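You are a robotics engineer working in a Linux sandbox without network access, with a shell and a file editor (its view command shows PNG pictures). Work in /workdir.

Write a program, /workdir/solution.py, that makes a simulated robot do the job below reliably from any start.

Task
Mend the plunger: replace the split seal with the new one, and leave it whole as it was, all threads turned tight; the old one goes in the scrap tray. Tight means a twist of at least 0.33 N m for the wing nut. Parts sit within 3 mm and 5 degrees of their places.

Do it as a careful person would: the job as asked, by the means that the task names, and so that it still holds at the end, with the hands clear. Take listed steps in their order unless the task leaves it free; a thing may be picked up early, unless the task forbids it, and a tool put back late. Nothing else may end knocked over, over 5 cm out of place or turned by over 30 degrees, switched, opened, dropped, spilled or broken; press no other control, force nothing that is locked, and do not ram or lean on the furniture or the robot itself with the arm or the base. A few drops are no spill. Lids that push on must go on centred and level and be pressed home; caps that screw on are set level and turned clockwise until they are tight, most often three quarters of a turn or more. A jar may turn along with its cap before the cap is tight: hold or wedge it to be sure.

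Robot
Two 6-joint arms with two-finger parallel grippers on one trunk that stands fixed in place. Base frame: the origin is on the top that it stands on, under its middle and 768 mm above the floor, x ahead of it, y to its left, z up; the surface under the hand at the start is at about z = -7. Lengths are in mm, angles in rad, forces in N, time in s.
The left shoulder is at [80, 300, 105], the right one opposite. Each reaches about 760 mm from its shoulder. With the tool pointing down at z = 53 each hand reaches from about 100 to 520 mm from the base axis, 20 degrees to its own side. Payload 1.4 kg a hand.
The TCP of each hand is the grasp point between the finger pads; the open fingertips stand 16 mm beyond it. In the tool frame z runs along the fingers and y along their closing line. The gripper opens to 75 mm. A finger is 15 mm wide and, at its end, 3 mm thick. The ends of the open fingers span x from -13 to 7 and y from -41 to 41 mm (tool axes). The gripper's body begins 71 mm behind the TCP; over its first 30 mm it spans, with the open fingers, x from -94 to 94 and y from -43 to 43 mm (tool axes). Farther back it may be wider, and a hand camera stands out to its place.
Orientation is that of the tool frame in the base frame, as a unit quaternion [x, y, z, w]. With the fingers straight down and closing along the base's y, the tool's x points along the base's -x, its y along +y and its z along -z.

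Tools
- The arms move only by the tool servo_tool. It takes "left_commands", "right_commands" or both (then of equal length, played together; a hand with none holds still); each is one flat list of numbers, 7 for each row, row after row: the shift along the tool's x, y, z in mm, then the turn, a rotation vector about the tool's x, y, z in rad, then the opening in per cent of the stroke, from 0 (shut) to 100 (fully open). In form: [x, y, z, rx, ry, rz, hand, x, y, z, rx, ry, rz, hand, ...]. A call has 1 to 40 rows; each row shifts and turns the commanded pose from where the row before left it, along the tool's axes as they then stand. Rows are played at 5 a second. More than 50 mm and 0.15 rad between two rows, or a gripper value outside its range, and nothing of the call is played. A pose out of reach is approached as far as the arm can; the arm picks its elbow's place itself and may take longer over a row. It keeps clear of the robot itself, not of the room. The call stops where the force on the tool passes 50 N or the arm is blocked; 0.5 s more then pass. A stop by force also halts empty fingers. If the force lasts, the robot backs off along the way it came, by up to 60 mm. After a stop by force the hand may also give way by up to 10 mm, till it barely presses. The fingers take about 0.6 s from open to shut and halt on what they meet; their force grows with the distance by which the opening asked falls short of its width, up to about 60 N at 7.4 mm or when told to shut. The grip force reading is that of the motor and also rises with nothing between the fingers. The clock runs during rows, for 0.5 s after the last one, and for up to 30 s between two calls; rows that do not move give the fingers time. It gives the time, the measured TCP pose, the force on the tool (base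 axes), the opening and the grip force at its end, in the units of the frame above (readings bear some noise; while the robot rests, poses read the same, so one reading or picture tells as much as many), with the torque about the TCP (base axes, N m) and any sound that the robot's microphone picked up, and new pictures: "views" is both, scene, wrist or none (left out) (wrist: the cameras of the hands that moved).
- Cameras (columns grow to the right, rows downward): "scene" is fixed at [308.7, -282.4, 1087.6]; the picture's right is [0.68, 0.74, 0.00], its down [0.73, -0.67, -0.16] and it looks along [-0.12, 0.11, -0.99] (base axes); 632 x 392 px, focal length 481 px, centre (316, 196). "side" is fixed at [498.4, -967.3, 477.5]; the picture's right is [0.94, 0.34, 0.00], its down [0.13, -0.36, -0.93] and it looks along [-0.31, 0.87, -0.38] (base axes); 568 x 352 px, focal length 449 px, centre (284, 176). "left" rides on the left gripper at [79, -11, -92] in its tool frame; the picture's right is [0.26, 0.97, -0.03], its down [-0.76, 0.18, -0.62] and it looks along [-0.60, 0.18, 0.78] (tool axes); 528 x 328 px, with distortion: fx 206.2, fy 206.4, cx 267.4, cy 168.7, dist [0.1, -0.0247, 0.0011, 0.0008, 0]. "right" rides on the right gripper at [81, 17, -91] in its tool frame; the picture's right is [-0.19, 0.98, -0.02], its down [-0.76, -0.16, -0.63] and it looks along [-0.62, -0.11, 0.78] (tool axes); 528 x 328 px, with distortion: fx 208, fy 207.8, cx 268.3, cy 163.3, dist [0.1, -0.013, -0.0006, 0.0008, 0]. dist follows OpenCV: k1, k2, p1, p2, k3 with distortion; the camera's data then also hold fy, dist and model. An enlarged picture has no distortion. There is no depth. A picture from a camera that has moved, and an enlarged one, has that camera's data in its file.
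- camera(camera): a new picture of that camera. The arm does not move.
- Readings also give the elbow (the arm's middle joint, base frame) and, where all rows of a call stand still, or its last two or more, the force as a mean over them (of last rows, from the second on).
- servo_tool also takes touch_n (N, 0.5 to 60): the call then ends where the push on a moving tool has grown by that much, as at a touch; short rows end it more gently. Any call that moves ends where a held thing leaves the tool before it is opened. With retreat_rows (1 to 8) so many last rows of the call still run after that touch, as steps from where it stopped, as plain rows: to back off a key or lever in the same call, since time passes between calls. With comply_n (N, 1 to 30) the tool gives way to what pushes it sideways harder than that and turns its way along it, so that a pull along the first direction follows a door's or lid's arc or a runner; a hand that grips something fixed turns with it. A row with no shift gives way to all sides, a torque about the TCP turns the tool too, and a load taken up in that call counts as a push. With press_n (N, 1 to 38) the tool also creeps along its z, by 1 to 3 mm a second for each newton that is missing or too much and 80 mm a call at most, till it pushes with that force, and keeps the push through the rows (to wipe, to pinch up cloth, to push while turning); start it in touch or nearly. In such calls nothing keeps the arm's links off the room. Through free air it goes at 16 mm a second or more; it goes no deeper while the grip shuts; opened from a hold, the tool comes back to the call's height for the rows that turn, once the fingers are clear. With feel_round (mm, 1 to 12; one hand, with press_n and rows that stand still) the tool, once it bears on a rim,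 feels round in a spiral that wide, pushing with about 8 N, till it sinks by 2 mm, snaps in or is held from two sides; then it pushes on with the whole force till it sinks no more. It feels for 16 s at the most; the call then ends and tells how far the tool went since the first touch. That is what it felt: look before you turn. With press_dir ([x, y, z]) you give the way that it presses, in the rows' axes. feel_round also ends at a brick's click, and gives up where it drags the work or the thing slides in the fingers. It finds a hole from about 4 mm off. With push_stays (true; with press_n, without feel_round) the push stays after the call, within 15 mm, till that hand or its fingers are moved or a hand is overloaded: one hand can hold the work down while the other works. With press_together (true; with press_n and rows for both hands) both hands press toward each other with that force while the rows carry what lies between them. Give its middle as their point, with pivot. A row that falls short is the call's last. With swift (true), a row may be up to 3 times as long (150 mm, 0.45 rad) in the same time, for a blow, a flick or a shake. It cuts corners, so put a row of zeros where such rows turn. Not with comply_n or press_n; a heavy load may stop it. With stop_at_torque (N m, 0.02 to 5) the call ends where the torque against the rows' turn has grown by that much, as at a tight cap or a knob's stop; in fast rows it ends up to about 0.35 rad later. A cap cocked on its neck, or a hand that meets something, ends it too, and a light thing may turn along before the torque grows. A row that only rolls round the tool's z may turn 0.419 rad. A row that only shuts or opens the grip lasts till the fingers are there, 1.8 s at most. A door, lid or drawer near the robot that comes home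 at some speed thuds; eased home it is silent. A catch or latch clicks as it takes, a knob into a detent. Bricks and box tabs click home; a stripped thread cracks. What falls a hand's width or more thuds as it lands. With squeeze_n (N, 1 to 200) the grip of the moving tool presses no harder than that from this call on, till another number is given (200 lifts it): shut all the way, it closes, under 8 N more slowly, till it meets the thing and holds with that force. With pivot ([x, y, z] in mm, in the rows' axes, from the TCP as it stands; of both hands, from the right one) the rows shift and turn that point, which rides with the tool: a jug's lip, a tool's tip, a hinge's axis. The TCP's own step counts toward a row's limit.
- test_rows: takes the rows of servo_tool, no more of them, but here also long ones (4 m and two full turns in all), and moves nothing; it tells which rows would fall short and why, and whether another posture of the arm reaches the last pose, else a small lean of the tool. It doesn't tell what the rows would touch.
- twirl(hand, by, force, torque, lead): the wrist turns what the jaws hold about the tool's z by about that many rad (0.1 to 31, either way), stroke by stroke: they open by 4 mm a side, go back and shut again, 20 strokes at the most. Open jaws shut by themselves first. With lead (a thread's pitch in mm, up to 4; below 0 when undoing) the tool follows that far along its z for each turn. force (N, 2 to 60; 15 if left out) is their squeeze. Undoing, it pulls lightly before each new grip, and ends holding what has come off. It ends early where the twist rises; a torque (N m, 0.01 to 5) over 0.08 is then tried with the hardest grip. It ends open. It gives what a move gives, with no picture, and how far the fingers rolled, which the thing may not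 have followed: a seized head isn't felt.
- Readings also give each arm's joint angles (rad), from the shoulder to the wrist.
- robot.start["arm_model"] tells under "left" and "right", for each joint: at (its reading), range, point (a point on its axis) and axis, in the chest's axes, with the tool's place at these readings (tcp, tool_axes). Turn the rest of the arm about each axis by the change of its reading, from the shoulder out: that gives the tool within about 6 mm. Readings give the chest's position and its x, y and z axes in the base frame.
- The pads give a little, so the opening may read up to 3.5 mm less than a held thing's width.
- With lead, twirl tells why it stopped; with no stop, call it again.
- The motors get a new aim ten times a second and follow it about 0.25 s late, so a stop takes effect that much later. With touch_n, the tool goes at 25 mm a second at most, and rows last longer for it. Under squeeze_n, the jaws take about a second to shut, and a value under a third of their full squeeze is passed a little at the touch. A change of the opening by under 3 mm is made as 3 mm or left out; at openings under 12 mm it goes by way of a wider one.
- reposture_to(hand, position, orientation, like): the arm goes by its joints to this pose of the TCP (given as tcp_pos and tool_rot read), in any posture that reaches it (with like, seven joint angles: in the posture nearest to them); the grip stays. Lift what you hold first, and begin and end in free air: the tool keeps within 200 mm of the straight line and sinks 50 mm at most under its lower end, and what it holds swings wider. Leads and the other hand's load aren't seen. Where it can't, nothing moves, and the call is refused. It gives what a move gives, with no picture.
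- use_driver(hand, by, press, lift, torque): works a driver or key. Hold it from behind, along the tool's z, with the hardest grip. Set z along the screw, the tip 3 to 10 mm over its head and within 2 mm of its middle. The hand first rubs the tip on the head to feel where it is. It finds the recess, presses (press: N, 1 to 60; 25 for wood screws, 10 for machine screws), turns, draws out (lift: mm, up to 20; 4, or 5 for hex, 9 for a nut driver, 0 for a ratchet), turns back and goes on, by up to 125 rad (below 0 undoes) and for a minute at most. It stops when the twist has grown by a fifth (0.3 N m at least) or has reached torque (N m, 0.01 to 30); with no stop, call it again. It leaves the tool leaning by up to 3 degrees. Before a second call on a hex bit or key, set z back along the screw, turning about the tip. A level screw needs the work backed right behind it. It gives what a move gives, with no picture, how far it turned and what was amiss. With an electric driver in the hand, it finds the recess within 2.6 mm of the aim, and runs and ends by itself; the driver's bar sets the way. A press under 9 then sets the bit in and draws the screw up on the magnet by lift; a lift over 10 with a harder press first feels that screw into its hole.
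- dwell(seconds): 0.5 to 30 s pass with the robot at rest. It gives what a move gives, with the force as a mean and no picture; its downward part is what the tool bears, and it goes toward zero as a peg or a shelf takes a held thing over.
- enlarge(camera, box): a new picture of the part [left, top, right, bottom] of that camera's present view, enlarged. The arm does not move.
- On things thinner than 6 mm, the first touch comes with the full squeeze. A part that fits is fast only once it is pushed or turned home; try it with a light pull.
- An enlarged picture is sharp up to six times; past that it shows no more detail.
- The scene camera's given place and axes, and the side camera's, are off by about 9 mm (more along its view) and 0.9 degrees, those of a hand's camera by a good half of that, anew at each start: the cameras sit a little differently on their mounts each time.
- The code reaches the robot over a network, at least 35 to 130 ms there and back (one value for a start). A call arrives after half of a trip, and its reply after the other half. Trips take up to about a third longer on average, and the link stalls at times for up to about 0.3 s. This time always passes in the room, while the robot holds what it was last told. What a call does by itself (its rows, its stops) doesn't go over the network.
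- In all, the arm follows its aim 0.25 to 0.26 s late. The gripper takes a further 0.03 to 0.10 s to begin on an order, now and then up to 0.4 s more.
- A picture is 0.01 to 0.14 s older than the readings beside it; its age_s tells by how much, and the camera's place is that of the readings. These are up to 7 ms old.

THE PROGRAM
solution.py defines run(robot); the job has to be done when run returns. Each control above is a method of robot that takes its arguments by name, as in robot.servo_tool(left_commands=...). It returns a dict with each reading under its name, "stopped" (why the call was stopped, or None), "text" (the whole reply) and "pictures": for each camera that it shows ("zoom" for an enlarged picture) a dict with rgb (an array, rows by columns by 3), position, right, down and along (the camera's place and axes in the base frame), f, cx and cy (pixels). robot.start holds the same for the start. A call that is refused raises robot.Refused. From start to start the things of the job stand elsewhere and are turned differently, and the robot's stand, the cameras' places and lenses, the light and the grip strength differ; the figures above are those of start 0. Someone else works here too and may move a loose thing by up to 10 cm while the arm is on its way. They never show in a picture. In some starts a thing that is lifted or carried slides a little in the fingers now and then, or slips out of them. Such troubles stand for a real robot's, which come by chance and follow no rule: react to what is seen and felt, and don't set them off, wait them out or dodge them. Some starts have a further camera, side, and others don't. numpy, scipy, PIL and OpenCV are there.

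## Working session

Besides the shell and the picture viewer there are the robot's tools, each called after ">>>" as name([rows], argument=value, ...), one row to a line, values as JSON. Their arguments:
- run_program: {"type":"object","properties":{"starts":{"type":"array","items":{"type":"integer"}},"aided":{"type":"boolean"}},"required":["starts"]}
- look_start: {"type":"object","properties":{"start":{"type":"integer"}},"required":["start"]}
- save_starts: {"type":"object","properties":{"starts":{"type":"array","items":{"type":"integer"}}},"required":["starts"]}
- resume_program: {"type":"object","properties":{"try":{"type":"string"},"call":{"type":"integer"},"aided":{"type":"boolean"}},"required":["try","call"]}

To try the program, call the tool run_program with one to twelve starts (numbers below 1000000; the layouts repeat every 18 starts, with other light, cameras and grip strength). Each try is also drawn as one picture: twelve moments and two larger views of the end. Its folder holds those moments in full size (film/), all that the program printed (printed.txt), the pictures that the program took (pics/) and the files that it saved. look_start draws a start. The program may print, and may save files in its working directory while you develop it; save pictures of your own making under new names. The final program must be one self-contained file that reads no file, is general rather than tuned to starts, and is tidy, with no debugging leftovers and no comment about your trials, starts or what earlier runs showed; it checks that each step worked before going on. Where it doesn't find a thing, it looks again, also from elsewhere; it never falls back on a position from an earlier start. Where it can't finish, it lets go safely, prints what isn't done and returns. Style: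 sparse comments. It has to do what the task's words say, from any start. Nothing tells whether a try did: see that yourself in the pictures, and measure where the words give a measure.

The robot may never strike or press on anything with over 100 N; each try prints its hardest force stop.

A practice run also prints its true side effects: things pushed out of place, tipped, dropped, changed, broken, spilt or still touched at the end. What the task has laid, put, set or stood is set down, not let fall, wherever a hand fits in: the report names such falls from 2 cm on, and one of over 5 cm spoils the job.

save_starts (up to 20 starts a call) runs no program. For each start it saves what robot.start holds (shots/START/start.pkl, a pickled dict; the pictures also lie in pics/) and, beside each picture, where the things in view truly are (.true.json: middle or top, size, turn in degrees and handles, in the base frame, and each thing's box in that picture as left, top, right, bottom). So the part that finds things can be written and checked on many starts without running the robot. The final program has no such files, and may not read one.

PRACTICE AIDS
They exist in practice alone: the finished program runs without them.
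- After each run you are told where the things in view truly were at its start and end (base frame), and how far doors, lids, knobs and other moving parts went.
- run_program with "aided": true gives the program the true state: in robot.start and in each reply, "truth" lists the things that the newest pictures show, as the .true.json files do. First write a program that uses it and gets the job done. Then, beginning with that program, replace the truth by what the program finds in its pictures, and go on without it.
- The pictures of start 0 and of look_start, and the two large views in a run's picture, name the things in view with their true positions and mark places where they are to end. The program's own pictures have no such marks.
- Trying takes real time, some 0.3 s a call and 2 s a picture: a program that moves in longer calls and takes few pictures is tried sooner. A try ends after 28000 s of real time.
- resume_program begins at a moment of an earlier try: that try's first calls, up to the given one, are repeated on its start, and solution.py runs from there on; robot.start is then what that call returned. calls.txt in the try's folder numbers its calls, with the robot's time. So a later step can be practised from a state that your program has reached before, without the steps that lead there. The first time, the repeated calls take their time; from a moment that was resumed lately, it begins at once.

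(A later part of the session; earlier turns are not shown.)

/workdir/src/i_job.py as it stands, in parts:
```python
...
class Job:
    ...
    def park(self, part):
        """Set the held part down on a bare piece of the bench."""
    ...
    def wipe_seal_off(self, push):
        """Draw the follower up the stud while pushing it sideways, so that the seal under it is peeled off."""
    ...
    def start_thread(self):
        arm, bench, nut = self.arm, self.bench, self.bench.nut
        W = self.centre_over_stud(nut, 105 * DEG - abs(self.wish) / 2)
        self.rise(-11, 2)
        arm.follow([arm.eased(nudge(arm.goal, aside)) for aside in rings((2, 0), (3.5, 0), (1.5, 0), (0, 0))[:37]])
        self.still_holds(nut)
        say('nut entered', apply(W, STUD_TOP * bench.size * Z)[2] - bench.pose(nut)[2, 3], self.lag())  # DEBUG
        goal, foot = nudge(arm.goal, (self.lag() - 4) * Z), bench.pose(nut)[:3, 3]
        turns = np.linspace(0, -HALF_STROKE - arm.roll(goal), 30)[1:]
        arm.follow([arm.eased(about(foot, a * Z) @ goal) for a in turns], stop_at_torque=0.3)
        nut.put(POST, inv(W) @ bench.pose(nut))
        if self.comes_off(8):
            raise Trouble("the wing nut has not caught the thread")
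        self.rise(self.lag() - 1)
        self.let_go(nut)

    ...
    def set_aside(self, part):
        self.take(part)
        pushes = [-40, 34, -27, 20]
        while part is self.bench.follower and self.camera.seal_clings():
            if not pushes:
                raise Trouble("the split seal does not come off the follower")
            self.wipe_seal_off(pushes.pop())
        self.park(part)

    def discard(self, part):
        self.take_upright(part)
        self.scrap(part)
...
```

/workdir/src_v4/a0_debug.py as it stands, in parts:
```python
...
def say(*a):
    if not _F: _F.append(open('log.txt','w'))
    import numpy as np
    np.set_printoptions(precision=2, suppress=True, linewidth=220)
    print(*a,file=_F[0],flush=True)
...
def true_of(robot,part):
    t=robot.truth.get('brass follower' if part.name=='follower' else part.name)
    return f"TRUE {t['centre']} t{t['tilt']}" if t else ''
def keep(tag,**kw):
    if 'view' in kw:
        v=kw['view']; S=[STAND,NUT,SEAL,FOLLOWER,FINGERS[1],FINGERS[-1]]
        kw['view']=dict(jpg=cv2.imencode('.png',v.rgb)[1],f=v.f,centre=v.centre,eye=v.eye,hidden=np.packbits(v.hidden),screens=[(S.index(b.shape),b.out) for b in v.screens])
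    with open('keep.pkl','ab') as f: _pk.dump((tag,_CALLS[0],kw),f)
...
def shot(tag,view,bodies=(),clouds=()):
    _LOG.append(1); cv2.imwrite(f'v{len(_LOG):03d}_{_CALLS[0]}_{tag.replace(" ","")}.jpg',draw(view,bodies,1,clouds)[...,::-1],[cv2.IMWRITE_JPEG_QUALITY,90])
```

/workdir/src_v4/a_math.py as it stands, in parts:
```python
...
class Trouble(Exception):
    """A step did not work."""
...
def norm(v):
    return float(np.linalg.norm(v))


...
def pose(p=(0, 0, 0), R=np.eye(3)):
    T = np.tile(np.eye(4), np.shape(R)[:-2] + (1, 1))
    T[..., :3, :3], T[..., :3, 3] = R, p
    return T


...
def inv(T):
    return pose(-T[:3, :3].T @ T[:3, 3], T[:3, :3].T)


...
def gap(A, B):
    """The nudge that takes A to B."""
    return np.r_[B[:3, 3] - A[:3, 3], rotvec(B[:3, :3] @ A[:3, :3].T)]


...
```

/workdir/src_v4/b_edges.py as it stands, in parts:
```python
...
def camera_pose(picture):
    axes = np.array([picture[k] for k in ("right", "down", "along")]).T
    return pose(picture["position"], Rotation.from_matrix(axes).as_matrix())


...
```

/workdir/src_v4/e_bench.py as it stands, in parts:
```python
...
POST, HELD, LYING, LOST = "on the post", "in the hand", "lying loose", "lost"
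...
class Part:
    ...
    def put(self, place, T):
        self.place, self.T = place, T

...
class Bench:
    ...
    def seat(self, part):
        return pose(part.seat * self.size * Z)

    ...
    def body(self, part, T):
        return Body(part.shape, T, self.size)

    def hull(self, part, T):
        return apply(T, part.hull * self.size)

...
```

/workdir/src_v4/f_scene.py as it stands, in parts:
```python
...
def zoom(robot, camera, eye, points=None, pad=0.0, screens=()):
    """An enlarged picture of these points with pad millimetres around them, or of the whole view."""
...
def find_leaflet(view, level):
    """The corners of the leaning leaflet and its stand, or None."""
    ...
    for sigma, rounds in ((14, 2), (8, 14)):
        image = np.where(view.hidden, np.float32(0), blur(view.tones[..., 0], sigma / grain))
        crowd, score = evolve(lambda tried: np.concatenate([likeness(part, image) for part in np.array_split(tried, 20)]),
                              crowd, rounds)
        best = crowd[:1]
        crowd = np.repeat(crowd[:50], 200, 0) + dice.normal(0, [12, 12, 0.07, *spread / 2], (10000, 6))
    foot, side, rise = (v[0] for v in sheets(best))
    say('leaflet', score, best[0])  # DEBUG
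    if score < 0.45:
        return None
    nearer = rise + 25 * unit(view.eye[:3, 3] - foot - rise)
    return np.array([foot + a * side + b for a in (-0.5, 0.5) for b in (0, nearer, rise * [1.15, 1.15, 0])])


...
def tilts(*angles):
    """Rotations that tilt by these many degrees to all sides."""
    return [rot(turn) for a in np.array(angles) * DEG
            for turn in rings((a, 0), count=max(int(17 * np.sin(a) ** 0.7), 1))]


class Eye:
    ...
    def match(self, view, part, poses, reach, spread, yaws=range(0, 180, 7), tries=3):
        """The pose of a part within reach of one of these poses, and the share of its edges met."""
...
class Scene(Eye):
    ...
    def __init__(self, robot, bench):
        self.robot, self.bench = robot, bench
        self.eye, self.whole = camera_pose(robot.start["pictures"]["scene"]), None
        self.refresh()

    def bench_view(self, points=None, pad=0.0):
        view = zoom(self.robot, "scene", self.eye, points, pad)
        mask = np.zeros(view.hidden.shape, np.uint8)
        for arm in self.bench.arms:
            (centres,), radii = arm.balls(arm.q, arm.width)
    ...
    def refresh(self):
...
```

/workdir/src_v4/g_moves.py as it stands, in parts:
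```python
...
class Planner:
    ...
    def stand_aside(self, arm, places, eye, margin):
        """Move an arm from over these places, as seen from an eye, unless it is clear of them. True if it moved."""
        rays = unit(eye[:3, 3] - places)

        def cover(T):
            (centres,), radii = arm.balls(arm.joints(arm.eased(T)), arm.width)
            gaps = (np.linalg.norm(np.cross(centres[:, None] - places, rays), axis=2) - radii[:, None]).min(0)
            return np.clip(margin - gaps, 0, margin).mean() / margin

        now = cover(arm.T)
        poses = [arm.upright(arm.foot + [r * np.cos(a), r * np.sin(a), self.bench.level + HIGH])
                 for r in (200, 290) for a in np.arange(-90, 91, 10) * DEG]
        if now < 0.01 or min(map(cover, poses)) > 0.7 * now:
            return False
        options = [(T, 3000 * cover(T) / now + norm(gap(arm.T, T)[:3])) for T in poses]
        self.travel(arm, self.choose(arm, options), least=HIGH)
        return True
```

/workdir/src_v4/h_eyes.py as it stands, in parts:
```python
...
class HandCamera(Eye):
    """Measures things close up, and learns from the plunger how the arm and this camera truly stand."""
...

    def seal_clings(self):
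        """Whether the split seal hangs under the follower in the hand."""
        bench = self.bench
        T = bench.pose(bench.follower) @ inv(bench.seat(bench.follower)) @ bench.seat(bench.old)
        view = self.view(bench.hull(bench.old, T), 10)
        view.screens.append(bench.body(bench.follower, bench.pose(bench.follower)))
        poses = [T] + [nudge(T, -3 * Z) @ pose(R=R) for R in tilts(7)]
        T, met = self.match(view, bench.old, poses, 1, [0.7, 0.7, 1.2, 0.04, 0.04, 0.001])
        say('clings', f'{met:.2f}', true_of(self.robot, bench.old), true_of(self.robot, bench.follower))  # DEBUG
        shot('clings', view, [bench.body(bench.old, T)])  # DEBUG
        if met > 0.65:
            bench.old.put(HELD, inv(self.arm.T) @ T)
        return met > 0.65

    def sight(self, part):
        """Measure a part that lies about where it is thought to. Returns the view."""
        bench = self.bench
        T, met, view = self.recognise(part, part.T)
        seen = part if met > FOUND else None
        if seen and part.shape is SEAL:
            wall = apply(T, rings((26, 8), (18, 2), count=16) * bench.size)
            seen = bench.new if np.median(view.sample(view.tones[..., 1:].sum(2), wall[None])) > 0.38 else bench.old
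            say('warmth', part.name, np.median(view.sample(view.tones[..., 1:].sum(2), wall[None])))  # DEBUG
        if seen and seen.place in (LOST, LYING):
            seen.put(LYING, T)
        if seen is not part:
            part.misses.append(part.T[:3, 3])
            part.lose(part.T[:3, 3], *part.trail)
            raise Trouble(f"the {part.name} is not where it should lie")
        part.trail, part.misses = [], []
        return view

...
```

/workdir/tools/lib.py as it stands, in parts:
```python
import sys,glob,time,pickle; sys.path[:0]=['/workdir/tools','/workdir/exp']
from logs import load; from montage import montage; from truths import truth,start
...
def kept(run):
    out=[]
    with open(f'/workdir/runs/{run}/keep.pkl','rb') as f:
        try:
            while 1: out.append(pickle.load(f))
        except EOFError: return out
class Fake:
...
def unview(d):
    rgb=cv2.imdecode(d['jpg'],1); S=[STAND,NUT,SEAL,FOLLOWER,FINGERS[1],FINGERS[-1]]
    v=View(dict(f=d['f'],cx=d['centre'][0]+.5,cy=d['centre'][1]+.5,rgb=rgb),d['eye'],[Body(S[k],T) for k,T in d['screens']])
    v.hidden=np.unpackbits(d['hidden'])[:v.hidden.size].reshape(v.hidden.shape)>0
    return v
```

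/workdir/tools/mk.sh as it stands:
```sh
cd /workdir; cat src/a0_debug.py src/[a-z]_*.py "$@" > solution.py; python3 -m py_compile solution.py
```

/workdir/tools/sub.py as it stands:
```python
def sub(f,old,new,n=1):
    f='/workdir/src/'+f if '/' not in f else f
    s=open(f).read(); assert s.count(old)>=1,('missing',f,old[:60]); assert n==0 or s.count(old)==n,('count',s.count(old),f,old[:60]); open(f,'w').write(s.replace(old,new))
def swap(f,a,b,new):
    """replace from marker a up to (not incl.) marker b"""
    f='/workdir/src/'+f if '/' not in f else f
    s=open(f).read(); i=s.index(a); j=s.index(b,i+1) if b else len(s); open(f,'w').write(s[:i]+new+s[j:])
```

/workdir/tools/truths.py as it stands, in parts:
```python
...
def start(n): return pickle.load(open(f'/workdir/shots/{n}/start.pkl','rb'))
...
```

View /tmp/m.png

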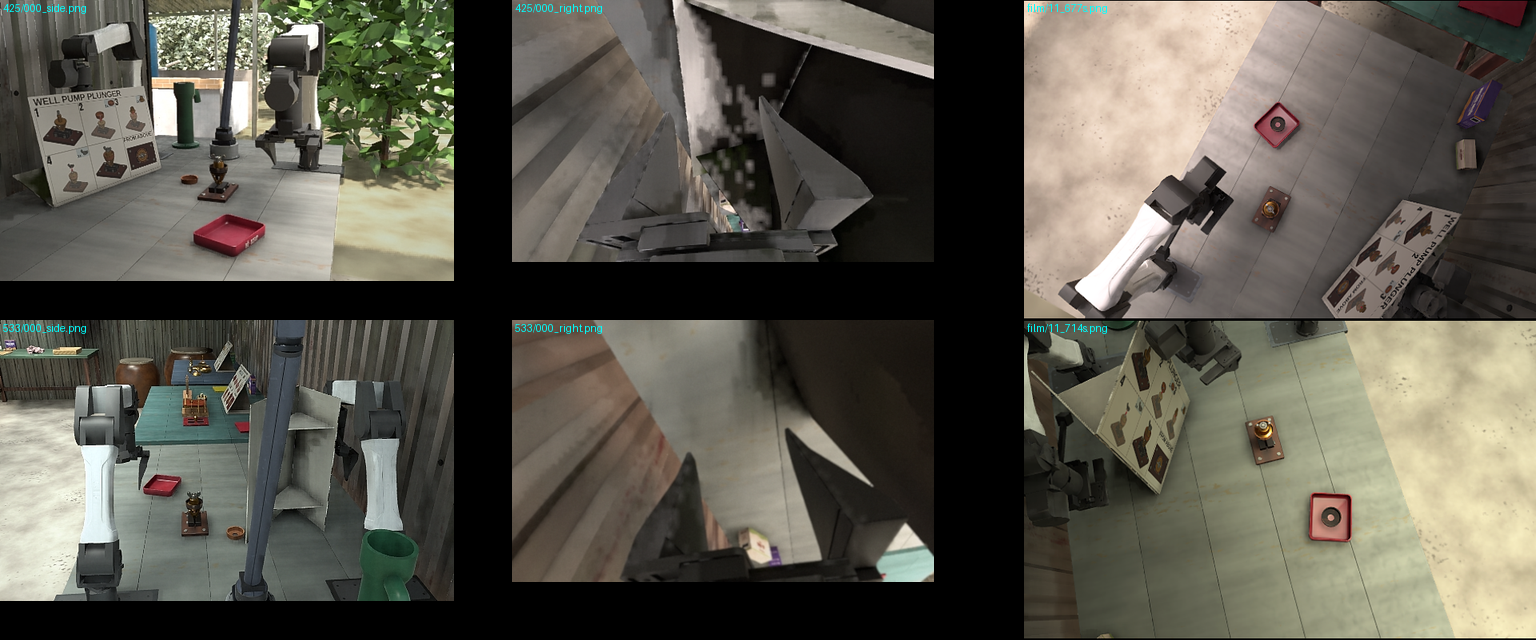

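```bash
cd /workdir && cat > /tmp/e3.py <<'EOF'
exec(open('tools/sub.py').read())
swap('h_eyes.py','    def seal_clings(self):','    def sight(self, part):','''    def seal_clings(self):
        """Whether the split seal has come along under the follower."""
        bench, follower = self.bench, self.bench.follower
        T = bench.pose(follower) @ inv(bench.seat(follower)) @ bench.seat(bench.old)
        view = self.view(bench.hull(bench.old, T), 14)
        view.screens.append(bench.body(follower, bench.pose(follower)))
        poses = [T @ pose(-sag * Z, R) for tilt, sag in ((0, 0), (8, 3), (17, 6)) for R in tilts(tilt)]
        T, met = self.match(view, bench.old, poses, 2, [1, 1, 1.5, 0.06, 0.06, 0.001])
        say('clings', f'{met:.2f}', true_of(self.robot, bench.old), true_of(self.robot, bench.follower))  # DEBUG
        shot('clings', view, [bench.body(bench.old, T)])  # DEBUG
        if met > 0.65 and follower.place == HELD:
            bench.old.put(HELD, inv(self.arm.T) @ T)
        return met > 0.65

''')
sub('i_job.py','pushes = [-40, 34, -27, 20]','pushes = [-46, 40, -33, 26]')
sub('i_job.py','''            self.wipe_seal_off(pushes.pop())
        self.park(part)
''','''            self.wipe_seal_off(pushes.pop())
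        self.park(part)
        if part is self.bench.follower and self.camera.seal_clings():
            raise Trouble("the follower still stands in the split seal")
''')
sub('f_scene.py','if score < 0.45:','if score < 0.54:')
sub('f_scene.py','''        self.refresh()

    def bench_view(self, points=None, pad=0.0):
        view = zoom(self.robot, "scene"''','''        self.refresh()
        if bench.leaflet is None and "side" in robot.start["pictures"]:
            bench.leaflet = find_leaflet(zoom(robot, "side", camera_pose(robot.start["pictures"]["side"])), bench.level)

    def bench_view(self, points=None, pad=0.0):
        view = zoom(self.robot, "scene"''')
sub('g_moves.py','''options = [(T, 3000 * cover(T) / now + norm(gap(arm.T, T)[:3])) for T in poses]''','''options = [(T, 3000 * cover(T) / now + norm(gap(arm.T, T)[:3]) + abs(T[1, 3] - arm.foot[1]) / 2) for T in poses]''')
EOF
python3 /tmp/e3.py; cat > tools/t13.py <<'EOF'
# replay seal_clings on kept 'held' follower views
import sys; sys.path.insert(0,'/workdir/tools')
from lib import *
import lib,os
lib.shot=lambda *a,**k:None
res=[]
for d in sys.argv[1:]:
    run=d.split('/')[-1]
    if not os.path.exists(d+'/keep.pkl'): continue
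    for tag,call,k in kept(run):
        if tag=='held' and k['part']==2 and call<200:
            b=Bench(Fake(0)); b.size=k['size']; b.arm=type('A',(),dict(T=k['T'],mount=np.eye(4)))
            b.follower.put(HELD,k['inhand']); c=HandCamera(type('R',(),dict(truth=k['truth'])),b); c.view=lambda *a:unview(k['view'])
            got=[]; lib.say=lambda *a:got.append(a); c.seal_clings()
            t=k['truth']; near=np.linalg.norm(np.subtract(t['split seal']['centre'],t['brass follower']['centre']))<18
            res.append((near,float(got[-1][1]),run,call))
print('clinging',sorted(r[1] for r in res if r[0])); print('free',sorted(r[1] for r in res if not r[0]))
print([r for r in res if r[0]!=(r[1]>.65)])
EOF
timeout 570 python3 tools/t13.py runs/028_* runs/029_* runs/035_*
```

```text
clinging [0.94, 0.95, 0.95, 0.95, 0.96, 0.96, 0.97, 0.99]
free [0.2, 0.23, 0.25, 0.27, 0.27, 0.28, 0.29, 0.3, 0.3, 0.3, 0.31, 0.32, 0.33, 0.33, 0.33, 0.34, 0.35, 0.35, 0.36, 0.36, 0.37, 0.37, 0.37, 0.38, 0.38, 0.38, 0.38, 0.38, 0.38, 0.38, 0.38, 0.39, 0.39]
[]
```

```bash
cd /workdir && sh tools/mk.sh
```

```text
(no output)
```

>>> run_program(starts=[1016,1034,1065,1070,1046,1025,1026,1002,1045,1032,1069,407], aided=true)

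```text
start 1016: the program ran to its end; ended at 693 s after 361 calls; force stops 0; side effects: none; picture: runs/036_start1016/film.png
truly, at the start (base frame, mm): new seal middle [353.0, 37.0, -1.0], turned 58.0 degrees; brass follower middle [194.0, 238.0, 71.0], turned -87.0 degrees; wing nut middle [194.0, 238.0, 93.0], turned -89.0 degrees; split seal middle [194.0, 238.0, 63.0], turned -87.0 degrees; pump scrap top [92.0, 470.0, -5.0], turned -126.0 degrees; leaflet middle [412.0, 318.0, 107.0], turned -98.0 degrees; pump barrel middle [485.0, -124.0, 110.0], turned -124.0 degrees; scrap tray middle [92.0, 470.0, 2.0], turned -126.0 degrees; soap box middle [615.0, 553.0, 17.0], turned -131.0 degrees
truly, at the end (base frame, mm): new seal middle [195.0, 239.0, 63.0], turned 43.0 degrees; brass follower middle [194.0, 238.0, 71.0], turned -52.0 degrees; wing nut middle [194.0, 238.0, 92.0], turned -57.0 degrees; split seal middle [91.0, 471.0, 3.0], turned 142.0 degrees; pump scrap top [92.0, 470.0, -5.0], turned -126.0 degrees; scrap tray middle [92.0, 470.0, 2.0], turned -126.0 degrees; pump barrel middle [485.0, -124.0, 110.0], turned -124.0 degrees; leaflet middle [412.0, 318.0, 107.0], turned -98.0 degrees
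The plunger is mended.

start 1034: the program ran to its end; ended at 687 s after 356 calls; force stops 0; side effects: none; picture: runs/036_start1034/film.png
truly, at the start (base frame, mm): new seal middle [353.0, 37.0, -1.0], turned 58.0 degrees; brass follower middle [194.0, 238.0, 71.0], turned -87.0 degrees; wing nut middle [194.0, 238.0, 93.0], turned -89.0 degrees; split seal middle [194.0, 238.0, 63.0], turned -87.0 degrees; pump scrap top [92.0, 470.0, -5.0], turned -127.0 degrees; leaflet middle [412.0, 318.0, 107.0], turned -98.0 degrees; pump barrel middle [485.0, -124.0, 110.0], turned -124.0 degrees; scrap tray middle [92.0, 470.0, 2.0], turned -127.0 degrees; soap box middle [615.0, 553.0, 17.0], turned -131.0 degrees
truly, at the end (base frame, mm): new seal middle [195.0, 239.0, 63.0], turned 130.0 degrees; brass follower middle [194.0, 238.0, 71.0], turned -19.0 degrees; wing nut middle [194.0, 238.0, 92.0], turned -56.0 degrees; split seal middle [90.0, 471.0, 3.0], turned 126.0 degrees; pump scrap top [92.0, 470.0, -5.0], turned -127.0 degrees; scrap tray middle [92.0, 470.0, 2.0], turned -127.0 degrees; pump barrel middle [485.0, -124.0, 110.0], turned -124.0 degrees; leaflet middle [412.0, 318.0, 107.0], turned -98.0 degrees
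The plunger is mended.

start 1065: the program ran to its end; ended at 709 s after 389 calls; force stops 0; side effects: none; picture: runs/036_start1065/film.png
truly, at the start (base frame, mm): new seal middle [255.0, -337.0, 4.0], turned -86.0 degrees; brass follower middle [333.0, -260.0, 96.0], turned -43.0 degrees; wing nut middle [333.0, -260.0, 123.0], turned -43.0 degrees; split seal middle [333.0, -260.0, 86.0], turned -43.0 degrees; pump scrap top [179.0, -171.0, -1.0], turned -23.0 degrees; soap box middle [405.0, 308.0, 26.0], turned -91.0 degrees; leaflet middle [536.0, -181.0, 130.0], turned -35.0 degrees; mosquito coil box middle [201.0, 444.0, 68.0], turned -56.0 degrees; scrap tray middle [179.0, -171.0, 8.0], turned -23.0 degrees
truly, at the end (base frame, mm): new seal middle [334.0, -261.0, 86.0], turned 1.0 degrees; brass follower middle [333.0, -260.0, 96.0], turned -41.0 degrees; wing nut middle [333.0, -260.0, 123.0], turned 89.0 degrees; split seal middle [173.0, -175.0, 8.0], turned 14.0 degrees; pump scrap top [179.0, -171.0, -1.0], turned -23.0 degrees; soap box middle [405.0, 308.0, 26.0], turned -91.0 degrees; mosquito coil box middle [201.0, 444.0, 68.0], turned -56.0 degrees; scrap tray middle [179.0, -171.0, 8.0], turned -23.0 degrees; leaflet middle [536.0, -181.0, 130.0], turned -35.0 degrees
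The plunger is mended.

start 1070: the program ran to its end; ended at 697 s after 378 calls; force stops 0; side effects: none; picture: runs/036_start1070/film.png
truly, at the start (base frame, mm): new seal middle [353.0, 37.0, -1.0], turned 58.0 degrees; brass follower middle [194.0, 238.0, 71.0], turned -87.0 degrees; wing nut middle [194.0, 238.0, 93.0], turned -89.0 degrees; split seal middle [194.0, 238.0, 63.0], turned -87.0 degrees; pump scrap top [92.0, 470.0, -5.0], turned -126.0 degrees; leaflet middle [412.0, 318.0, 107.0], turned -98.0 degrees; pump barrel middle [485.0, -124.0, 110.0], turned -124.0 degrees; scrap tray middle [92.0, 470.0, 2.0], turned -126.0 degrees; soap box middle [615.0, 553.0, 17.0], turned -131.0 degrees
truly, at the end (base frame, mm): new seal middle [194.0, 239.0, 63.0], turned 132.0 degrees; brass follower middle [194.0, 238.0, 71.0], turned -24.0 degrees; wing nut middle [194.0, 238.0, 92.0], turned -55.0 degrees; split seal middle [89.0, 473.0, 3.0], turned 142.0 degrees; pump scrap top [92.0, 470.0, -5.0], turned -126.0 degrees; scrap tray middle [92.0, 470.0, 2.0], turned -126.0 degrees; pump barrel middle [485.0, -124.0, 110.0], turned -124.0 degrees; leaflet middle [412.0, 318.0, 107.0], turned -98.0 degrees
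The plunger is mended.

start 1046: the program ran to its end; ended at 836 s after 446 calls; force stops 0; side effects: none; picture: runs/036_start1046/film.png
truly, at the start (base frame, mm): new seal middle [223.0, -180.0, 4.0], turned -10.0 degrees; brass follower middle [212.0, -70.0, 77.0], turned -93.0 degrees; wing nut middle [212.0, -70.0, 99.0], turned -93.0 degrees; split seal middle [212.0, -70.0, 70.0], turned -93.0 degrees; pump scrap top [321.0, -75.0, 0.0], turned -95.0 degrees; pump barrel middle [509.0, -465.0, 140.0], turned -136.0 degrees; leaflet middle [512.0, -70.0, 133.0], turned -94.0 degrees; scrap tray middle [321.0, -75.0, 8.0], turned -95.0 degrees; soap box middle [655.0, 285.0, 24.0], turned -49.0 degrees; mosquito coil box middle [669.0, 434.0, 15.0], turned -56.0 degrees
truly, at the end (base frame, mm): new seal middle [211.0, -70.0, 70.0], turned 111.0 degrees; brass follower middle [211.0, -70.0, 77.0], turned -87.0 degrees; wing nut middle [212.0, -70.0, 99.0], turned 38.0 degrees; split seal middle [325.0, -75.0, 8.0], turned -94.0 degrees; pump scrap top [321.0, -75.0, 0.0], turned -95.0 degrees; scrap tray middle [321.0, -75.0, 8.0], turned -95.0 degrees; soap box middle [655.0, 285.0, 24.0], turned -49.0 degrees; leaflet middle [512.0, -70.0, 133.0], turned -94.0 degrees; mosquito coil box middle [669.0, 434.0, 15.0], turned -56.0 degrees; pump barrel middle [509.0, -465.0, 140.0], turned -136.0 degrees
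The plunger is mended.

start 1025: the program ran to its end; ended at 613 s after 356 calls; force stops 0; side effects: none; picture: runs/036_start1025/film.png
truly, at the start (base frame, mm): new seal middle [521.0, -282.0, 7.0], turned -89.0 degrees; brass follower middle [407.0, -257.0, 85.0], turned -39.0 degrees; wing nut middle [407.0, -257.0, 110.0], turned -93.0 degrees; split seal middle [407.0, -257.0, 77.0], turned -39.0 degrees; pump scrap top [151.0, -115.0, 3.0], turned -42.0 degrees; soap box middle [365.0, 350.0, 26.0], turned -34.0 degrees; mosquito coil box middle [217.0, 463.0, 58.0], turned -1.0 degrees; leaflet middle [640.0, -71.0, 130.0], turned -37.0 degrees; scrap tray middle [151.0, -115.0, 11.0], turned -42.0 degrees
truly, at the end (base frame, mm): new seal middle [406.0, -257.0, 77.0], turned -29.0 degrees; brass follower middle [407.0, -257.0, 85.0], turned -55.0 degrees; wing nut middle [407.0, -257.0, 108.0], turned 103.0 degrees; split seal middle [152.0, -114.0, 11.0], turned 19.0 degrees; pump scrap top [151.0, -115.0, 3.0], turned -42.0 degrees; soap box middle [365.0, 350.0, 26.0], turned -34.0 degrees; mosquito coil box middle [217.0, 463.0, 58.0], turned -1.0 degrees; scrap tray middle [151.0, -115.0, 11.0], turned -42.0 degrees; leaflet middle [640.0, -71.0, 130.0], turned -37.0 degrees
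The plunger is mended.

start 1026: the program ran to its end; ended at 736 s after 381 calls; force stops 0; side effects: none; picture: runs/036_start1026/film.png
truly, at the start (base frame, mm): new seal middle [366.0, -375.0, 2.0], turned -122.0 degrees; brass follower middle [306.0, -184.0, 83.0], turned -48.0 degrees; wing nut middle [306.0, -184.0, 109.0], turned 113.0 degrees; split seal middle [306.0, -184.0, 75.0], turned -48.0 degrees; pump scrap top [123.0, -121.0, -3.0], turned -102.0 degrees; soap box middle [339.0, 490.0, 20.0], turned -7.0 degrees; leaflet middle [497.0, -87.0, 115.0], turned -48.0 degrees; mosquito coil box middle [266.0, 573.0, 58.0], turned -1.0 degrees; scrap tray middle [123.0, -121.0, 5.0], turned -102.0 degrees
truly, at the end (base frame, mm): new seal middle [305.0, -184.0, 75.0], turned -77.0 degrees; brass follower middle [306.0, -184.0, 83.0], turned -48.0 degrees; wing nut middle [306.0, -184.0, 107.0], turned 20.0 degrees; split seal middle [127.0, -124.0, 6.0], turned -51.0 degrees; pump scrap top [123.0, -121.0, -3.0], turned -102.0 degrees; soap box middle [339.0, 490.0, 20.0], turned -7.0 degrees; scrap tray middle [123.0, -121.0, 5.0], turned -102.0 degrees; mosquito coil box middle [266.0, 573.0, 58.0], turned -1.0 degrees; leaflet middle [497.0, -87.0, 115.0], turned -48.0 degrees
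The plunger is mended.

start 1002: the program ran to its end; ended at 765 s after 413 calls; force stops 0; side effects: none; picture: runs/036_start1002/film.png
truly, at the start (base frame, mm): new seal middle [153.0, -182.0, 7.0], turned -8.0 degrees; brass follower middle [103.0, -88.0, 79.0], turned 96.0 degrees; wing nut middle [103.0, -88.0, 101.0], turned 96.0 degrees; split seal middle [103.0, -88.0, 72.0], turned 96.0 degrees; pump scrap top [186.0, -391.0, 2.0], turned 118.0 degrees; scrap tray middle [186.0, -391.0, 10.0], turned 118.0 degrees
truly, at the end (base frame, mm): new seal middle [103.0, -89.0, 72.0], turned 94.0 degrees; brass follower middle [103.0, -89.0, 80.0], turned 97.0 degrees; wing nut middle [103.0, -88.0, 101.0], turned -89.0 degrees; split seal middle [191.0, -389.0, 10.0], turned 45.0 degrees; pump scrap top [186.0, -391.0, 2.0], turned 118.0 degrees; scrap tray middle [186.0, -391.0, 10.0], turned 118.0 degrees
The plunger is mended.

start 1045: the program ran to its end; ended at 677 s after 386 calls; force stops 0; side effects: none; picture: runs/036_start1045/film.png
truly, at the start (base frame, mm): new seal middle [407.0, -273.0, 7.0], turned 110.0 degrees; brass follower middle [330.0, -204.0, 86.0], turned -49.0 degrees; wing nut middle [330.0, -204.0, 112.0], turned -64.0 degrees; split seal middle [330.0, -204.0, 78.0], turned -49.0 degrees; pump scrap top [152.0, -166.0, 2.0], turned -38.0 degrees; soap box middle [494.0, 360.0, 27.0], turned -69.0 degrees; mosquito coil box middle [311.0, 490.0, 58.0], turned -70.0 degrees; leaflet middle [553.0, -62.0, 131.0], turned -44.0 degrees; scrap tray middle [152.0, -166.0, 11.0], turned -38.0 degrees
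truly, at the end (base frame, mm): new seal middle [329.0, -204.0, 78.0], turned -148.0 degrees; brass follower middle [330.0, -204.0, 86.0], turned -51.0 degrees; wing nut middle [330.0, -204.0, 109.0], turned -22.0 degrees; split seal middle [151.0, -170.0, 11.0], turned -58.0 degrees; pump scrap top [152.0, -166.0, 2.0], turned -38.0 degrees; soap box middle [494.0, 360.0, 27.0], turned -69.0 degrees; mosquito coil box middle [311.0, 490.0, 58.0], turned -70.0 degrees; scrap tray middle [152.0, -166.0, 11.0], turned -38.0 degrees; leaflet middle [553.0, -62.0, 131.0], turned -44.0 degrees
The plunger is mended.

start 1032: the program ran to its end; ended at 592 s after 334 calls; force stops 0; side effects: none; picture: runs/036_start1032/film.png
truly, at the start (base frame, mm): new seal middle [341.0, -170.0, 2.0], turned 161.0 degrees; brass follower middle [239.0, -45.0, 76.0], turned -90.0 degrees; wing nut middle [239.0, -45.0, 100.0], turned -68.0 degrees; split seal middle [239.0, -45.0, 69.0], turned -90.0 degrees; pump scrap top [320.0, 218.0, -2.0], turned -112.0 degrees; scrap tray middle [320.0, 218.0, 6.0], turned -112.0 degrees; leaflet middle [584.0, -58.0, 117.0], turned -111.0 degrees; pump barrel middle [625.0, -525.0, 121.0], turned -97.0 degrees; soap box middle [729.0, 265.0, 11.0], turned -148.0 degrees; mosquito coil box middle [719.0, 430.0, 58.0], turned 0.0 degrees
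truly, at the end (base frame, mm): new seal middle [239.0, -45.0, 69.0], turned 165.0 degrees; brass follower middle [239.0, -46.0, 76.0], turned -92.0 degrees; wing nut middle [239.0, -45.0, 98.0], turned 7.0 degrees; split seal middle [318.0, 220.0, 6.0], turned 24.0 degrees; pump scrap top [320.0, 217.0, -2.0], turned -112.0 degrees; scrap tray middle [320.0, 217.0, 6.0], turned -112.0 degrees; leaflet middle [584.0, -58.0, 117.0], turned -111.0 degrees
The plunger is mended.

start 1069: the program ran to its end; ended at 625 s after 358 calls; force stops 0; side effects: none; picture: runs/036_start1069/film.png
truly, at the start (base frame, mm): new seal middle [200.0, -369.0, 0.0], turned 62.0 degrees; brass follower middle [201.0, -237.0, 68.0], turned -95.0 degrees; wing nut middle [201.0, -237.0, 90.0], turned 130.0 degrees; split seal middle [201.0, -237.0, 61.0], turned -95.0 degrees; pump scrap top [143.0, -47.0, -4.0], turned -74.0 degrees; leaflet middle [515.0, -340.0, 108.0], turned -110.0 degrees; mosquito coil box middle [706.0, 285.0, 48.0], turned -96.0 degrees; soap box middle [636.0, 110.0, 18.0], turned -67.0 degrees; scrap tray middle [143.0, -47.0, 4.0], turned -74.0 degrees; pump barrel middle [570.0, -699.0, 120.0], turned -93.0 degrees
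truly, at the end (base frame, mm): new seal middle [201.0, -237.0, 61.0], turned 105.0 degrees; brass follower middle [201.0, -238.0, 68.0], turned -64.0 degrees; wing nut middle [201.0, -237.0, 88.0], turned 34.0 degrees; split seal middle [143.0, -48.0, 4.0], turned -48.0 degrees; pump scrap top [143.0, -47.0, -4.0], turned -74.0 degrees; mosquito coil box middle [706.0, 285.0, 48.0], turned -96.0 degrees; soap box middle [636.0, 110.0, 18.0], turned -67.0 degrees; leaflet middle [515.0, -340.0, 108.0], turned -110.0 degrees; scrap tray middle [143.0, -47.0, 4.0], turned -74.0 degrees
The plunger is mended.

start 407: the program ran to its end; ended at 651 s after 385 calls; force stops 0; side effects: none; picture: runs/036_start407/film.png
truly, at the start (base frame, mm): new seal middle [300.0, -3.0, 5.0], turned 62.0 degrees; brass follower middle [363.0, 106.0, 73.0], turned -180.0 degrees; wing nut middle [363.0, 106.0, 94.0], turned 88.0 degrees; split seal middle [363.0, 106.0, 66.0], turned -180.0 degrees; pump scrap top [597.0, 210.0, 2.0], turned 162.0 degrees; soap box middle [769.0, -333.0, 24.0], turned -154.0 degrees; leaflet middle [374.0, -230.0, 112.0], turned 145.0 degrees; scrap tray middle [597.0, 210.0, 10.0], turned 162.0 degrees; mosquito coil box middle [913.0, -297.0, 52.0], turned 178.0 degrees
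truly, at the end (base frame, mm): new seal middle [363.0, 107.0, 66.0], turned 68.0 degrees; brass follower middle [362.0, 107.0, 73.0], turned -177.0 degrees; wing nut middle [363.0, 106.0, 93.0], turned -112.0 degrees; split seal middle [596.0, 210.0, 9.0], turned 99.0 degrees; pump scrap top [597.0, 210.0, 2.0], turned 162.0 degrees; soap box middle [769.0, -333.0, 24.0], turned -154.0 degrees; leaflet middle [374.0, -230.0, 112.0], turned 145.0 degrees; mosquito coil box middle [913.0, -297.0, 52.0], turned 178.0 degrees; scrap tray middle [597.0, 210.0, 10.0], turned 162.0 degrees
The plunger is mended.
```

```bash
cd /workdir && rm -rf src_v4 && cp -r src src_v4; grep -E "TROUBLE|DROP|ERROR|thud|crack" runs/036_*/log.txt | cut -c6-140; grep -h clings runs/036_*/log.txt | cut -c8-12 | sort | tr '\n' ' '; echo;  grep -h -A3 "nut entered" runs/036_*/log.txt | grep -E "^pull|entered" | cut -c1-16 | sed 's/nut entered/e/; s/pull 8 \(....\).*/p\1/' | tr '\n' ' '; echo; grep "tighten" runs/036_start1026/log.txt | tail -22 | sed -E 's/ +/ /g; s/.*(#[0-9]+).*roll=(-?[0-9]+) err=.*\| (.*)\] F=.*T=\[(.*)\] w=([0-9.]+).*/\1 roll \2 err \3 T \4 w \5/'
```

```text
0.16  0.18  0.21  0.22  0.22  0.23  0.24  0.25  0.26  0.26  0.27  0.28  0.29  0.29  0.29  0.31  0.31  0.31  0.34  0.35  0.35  0.37  0.38  0.43  
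e 3.75 p0.09 e 4.89 p0.63 e 6.08 p0.35 e 2.65 p0.47 e 4.67 p0.36 e 4.12 p0.96 e 3.44 p0.15 e -1.2 p0.21 e 3.87 p0.68 e 2.08 p0.30 e 3.65 p0.36 e 3.69 p0.43 
#367 roll -2 err 0.0 -0.5 2.3 T -0.06 -0.04 0.16 w 19.3
#368 roll -3 err 0.1 -0.6 4.0 T -0.06 0.08 0.45 w 19.3
#369 roll -4 err 0.2 -0.6 4.4 T -0.23 0.03 0.58 w 19.3
#370 roll -5 err 0.1 -0.7 5.0 T 0.34 0.14 0.64 w 19.3
#371 roll -6 err 0.1 -0.6 4.9 T 0.11 0.05 0.72 w 19.3
#372 roll -5 err 0.1 -0.5 0.7 T  0.03 -0.06 0.03 w 19.3
```

```bash
cd /workdir && cat exp/x3.py; grep -c TROUBLE runs/035_*/log.txt | tr '\n' ' '; grep -B4 -A8 "nut entered" runs/036_start1046/log.txt | cut -c1-170 | sed -E 's/ +/ /g'
```

```text
# fault injection for practice: the fingers open at random while something is carried
_J=[]; _drops={}
_init=Job.__init__
def _i(self,robot):
    _init(self,robot); _J.extend([self,np.random.default_rng(int(abs(robot.start['pictures']['scene']['position'][0])*100)+SALT)])
Job.__init__=_i
SALT=0
_send=Arm.send
def send(self,aims,**o):
    job,dice=_J; held=job.bench.at(HELD)
    if self is job.arm and held and self.width>8 and not self.opening and _drops.get(held[0].name,0)<2 and dice.random()<0.012+0.012*min(len(aims),25):
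        k=dice.integers(len(aims)); _drops[held[0].name]=_drops.get(held[0].name,0)+1
        if k: _send(self,aims[:k],**o)
        say('DROP',held[0].name,self.T[:3,3]-job.bench.W[:3,3])
        self.opening=min(self.width+10,75); _send(self,[self.aim]*3); self.opening=0
        aims=[self.aim]*3+list(aims[k:])
    return _send(self,aims,**o)
Arm.send=send
runs/035_start119/log.txt:1 runs/035_start155/log.txt:0 runs/035_start281/log.txt:0 runs/035_start29/log.txt:2 runs/035_start299/log.txt:8 runs/035_start353/log.txt:1 runs/035_start407/log.txt:8 runs/035_start425/log.txt:0 runs/035_start461/log.txt:0 runs/035_start479/log.txt:1 runs/035_start533/log.txt:1 runs/035_start65/log.txt:3  #309 t=531 settle<centre_over_stud n=1 p=[207.1 -73.4 120.6] roll=104 err=[-0.0 -0.1 -1.2 | -0.2 -0.4 -0.0] F=[1.1 0.5 0.4] T=[0.03 0.01 0.03] w=18.9 g=30.7 
 #310 t=532 settle<centre_over_stud n=1 p=[207.1 -73.5 122. ] roll=104 err=[0.0 -0.3 0.2 | -0.2 -0.4 -0.0] F=[ 1.8 -0.8 -1.9] T=[ 0.04 -0.01 0.02] w=18.9 g=31.0 
 #311 t=534 rise<start_thread n=6 p=[207.6 -74. 119.9] roll=105 err=[0.6 -1.1 9.2 | 0.6 -0.8 0.1] F=[-1.1 -1. 2.1] T=[-0.05 0.03 -0.08] w=18.9 g=31.5 
 #312 t=542 start_thread<screw_on n=37 p=[207.5 -73.5 120.1] roll=105 err=[0.5 -0.6 9.3 | 0.5 -1.0 0.1] F=[-0.8 0.1 4.9] T=[-0.09 0.07 -0.02] w=18.9 g=31.6 
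nut entered -1.2993762048233464 9.246842978657952
 #313 t=548 start_thread<screw_on n=29 p=[207.6 -74.4 118.2] roll=-89 err=[-3.0 1.7 2.1 | -0.0 0.6 1.0] F=[-0.8 0. -1.1] T=[ 0.15 -0.1 0.07] w=18.9 g=30.7 {'stop_at
 #314 t=549 comes_off<start_thread n=3 p=[206.9 -74.7 118.4] roll=-89 err=[-3.5 1.5 -8.0 | -0.5 1.0 0.9] F=[-1.9 -3.2 -8. ] T=[ 0.2 -0.17 0.06] w=18.9 g=30.6 
pull 8 0.21768471947221713
 #315 t=550 comes_off<start_thread n=1 p=[207.7 -74. 118.4] roll=-89 err=[-2.8 2.0 0.0 | -0.2 0.8 0.8] F=[ 1. 4.9 -1.1] T=[-0.1 -0.01 0. ] w=18.9 g=30.7 
 #316 t=551 rise<start_thread n=1 p=[207.5 -73.9 118.3] roll=-89 err=[-3.0 2.0 0.9 | -0.0 0.6 0.8] F=[1.1 0.9 0.2] T=[-0.02 0.08 0.01] w=18.9 g=30.9 
 #317 t=552 jaws<let_go n=2 p=[208.2 -73.9 118.2] roll=-89 err=[-2.3 2.0 0.8 | 0.0 0.7 0.4] F=[ 1.4 1.4 -0.1] T=[0. 0.02 0. ] w=60.5 g=0.0 
 #318 t=558 twist<grip_nut n=25 p=[205. -73.3 120.7] roll=89 err=[-2.3 1.0 2.6 | 0.1 0.5 -0.3] F=[0.7 0.8 1.1] T=[-0.02 0.01 0. ] w=60.5 g=0.0 
inspect wing nut on the post [0.2 0.2 1.0 | 0.2 -0.1 0.1] 0.86 0.92 off seat [0.1 0.1 9.3 | -0.1 -0.2 62.4] tilt 0 TRUE [212.0, -70.0, 108.0] t0
```

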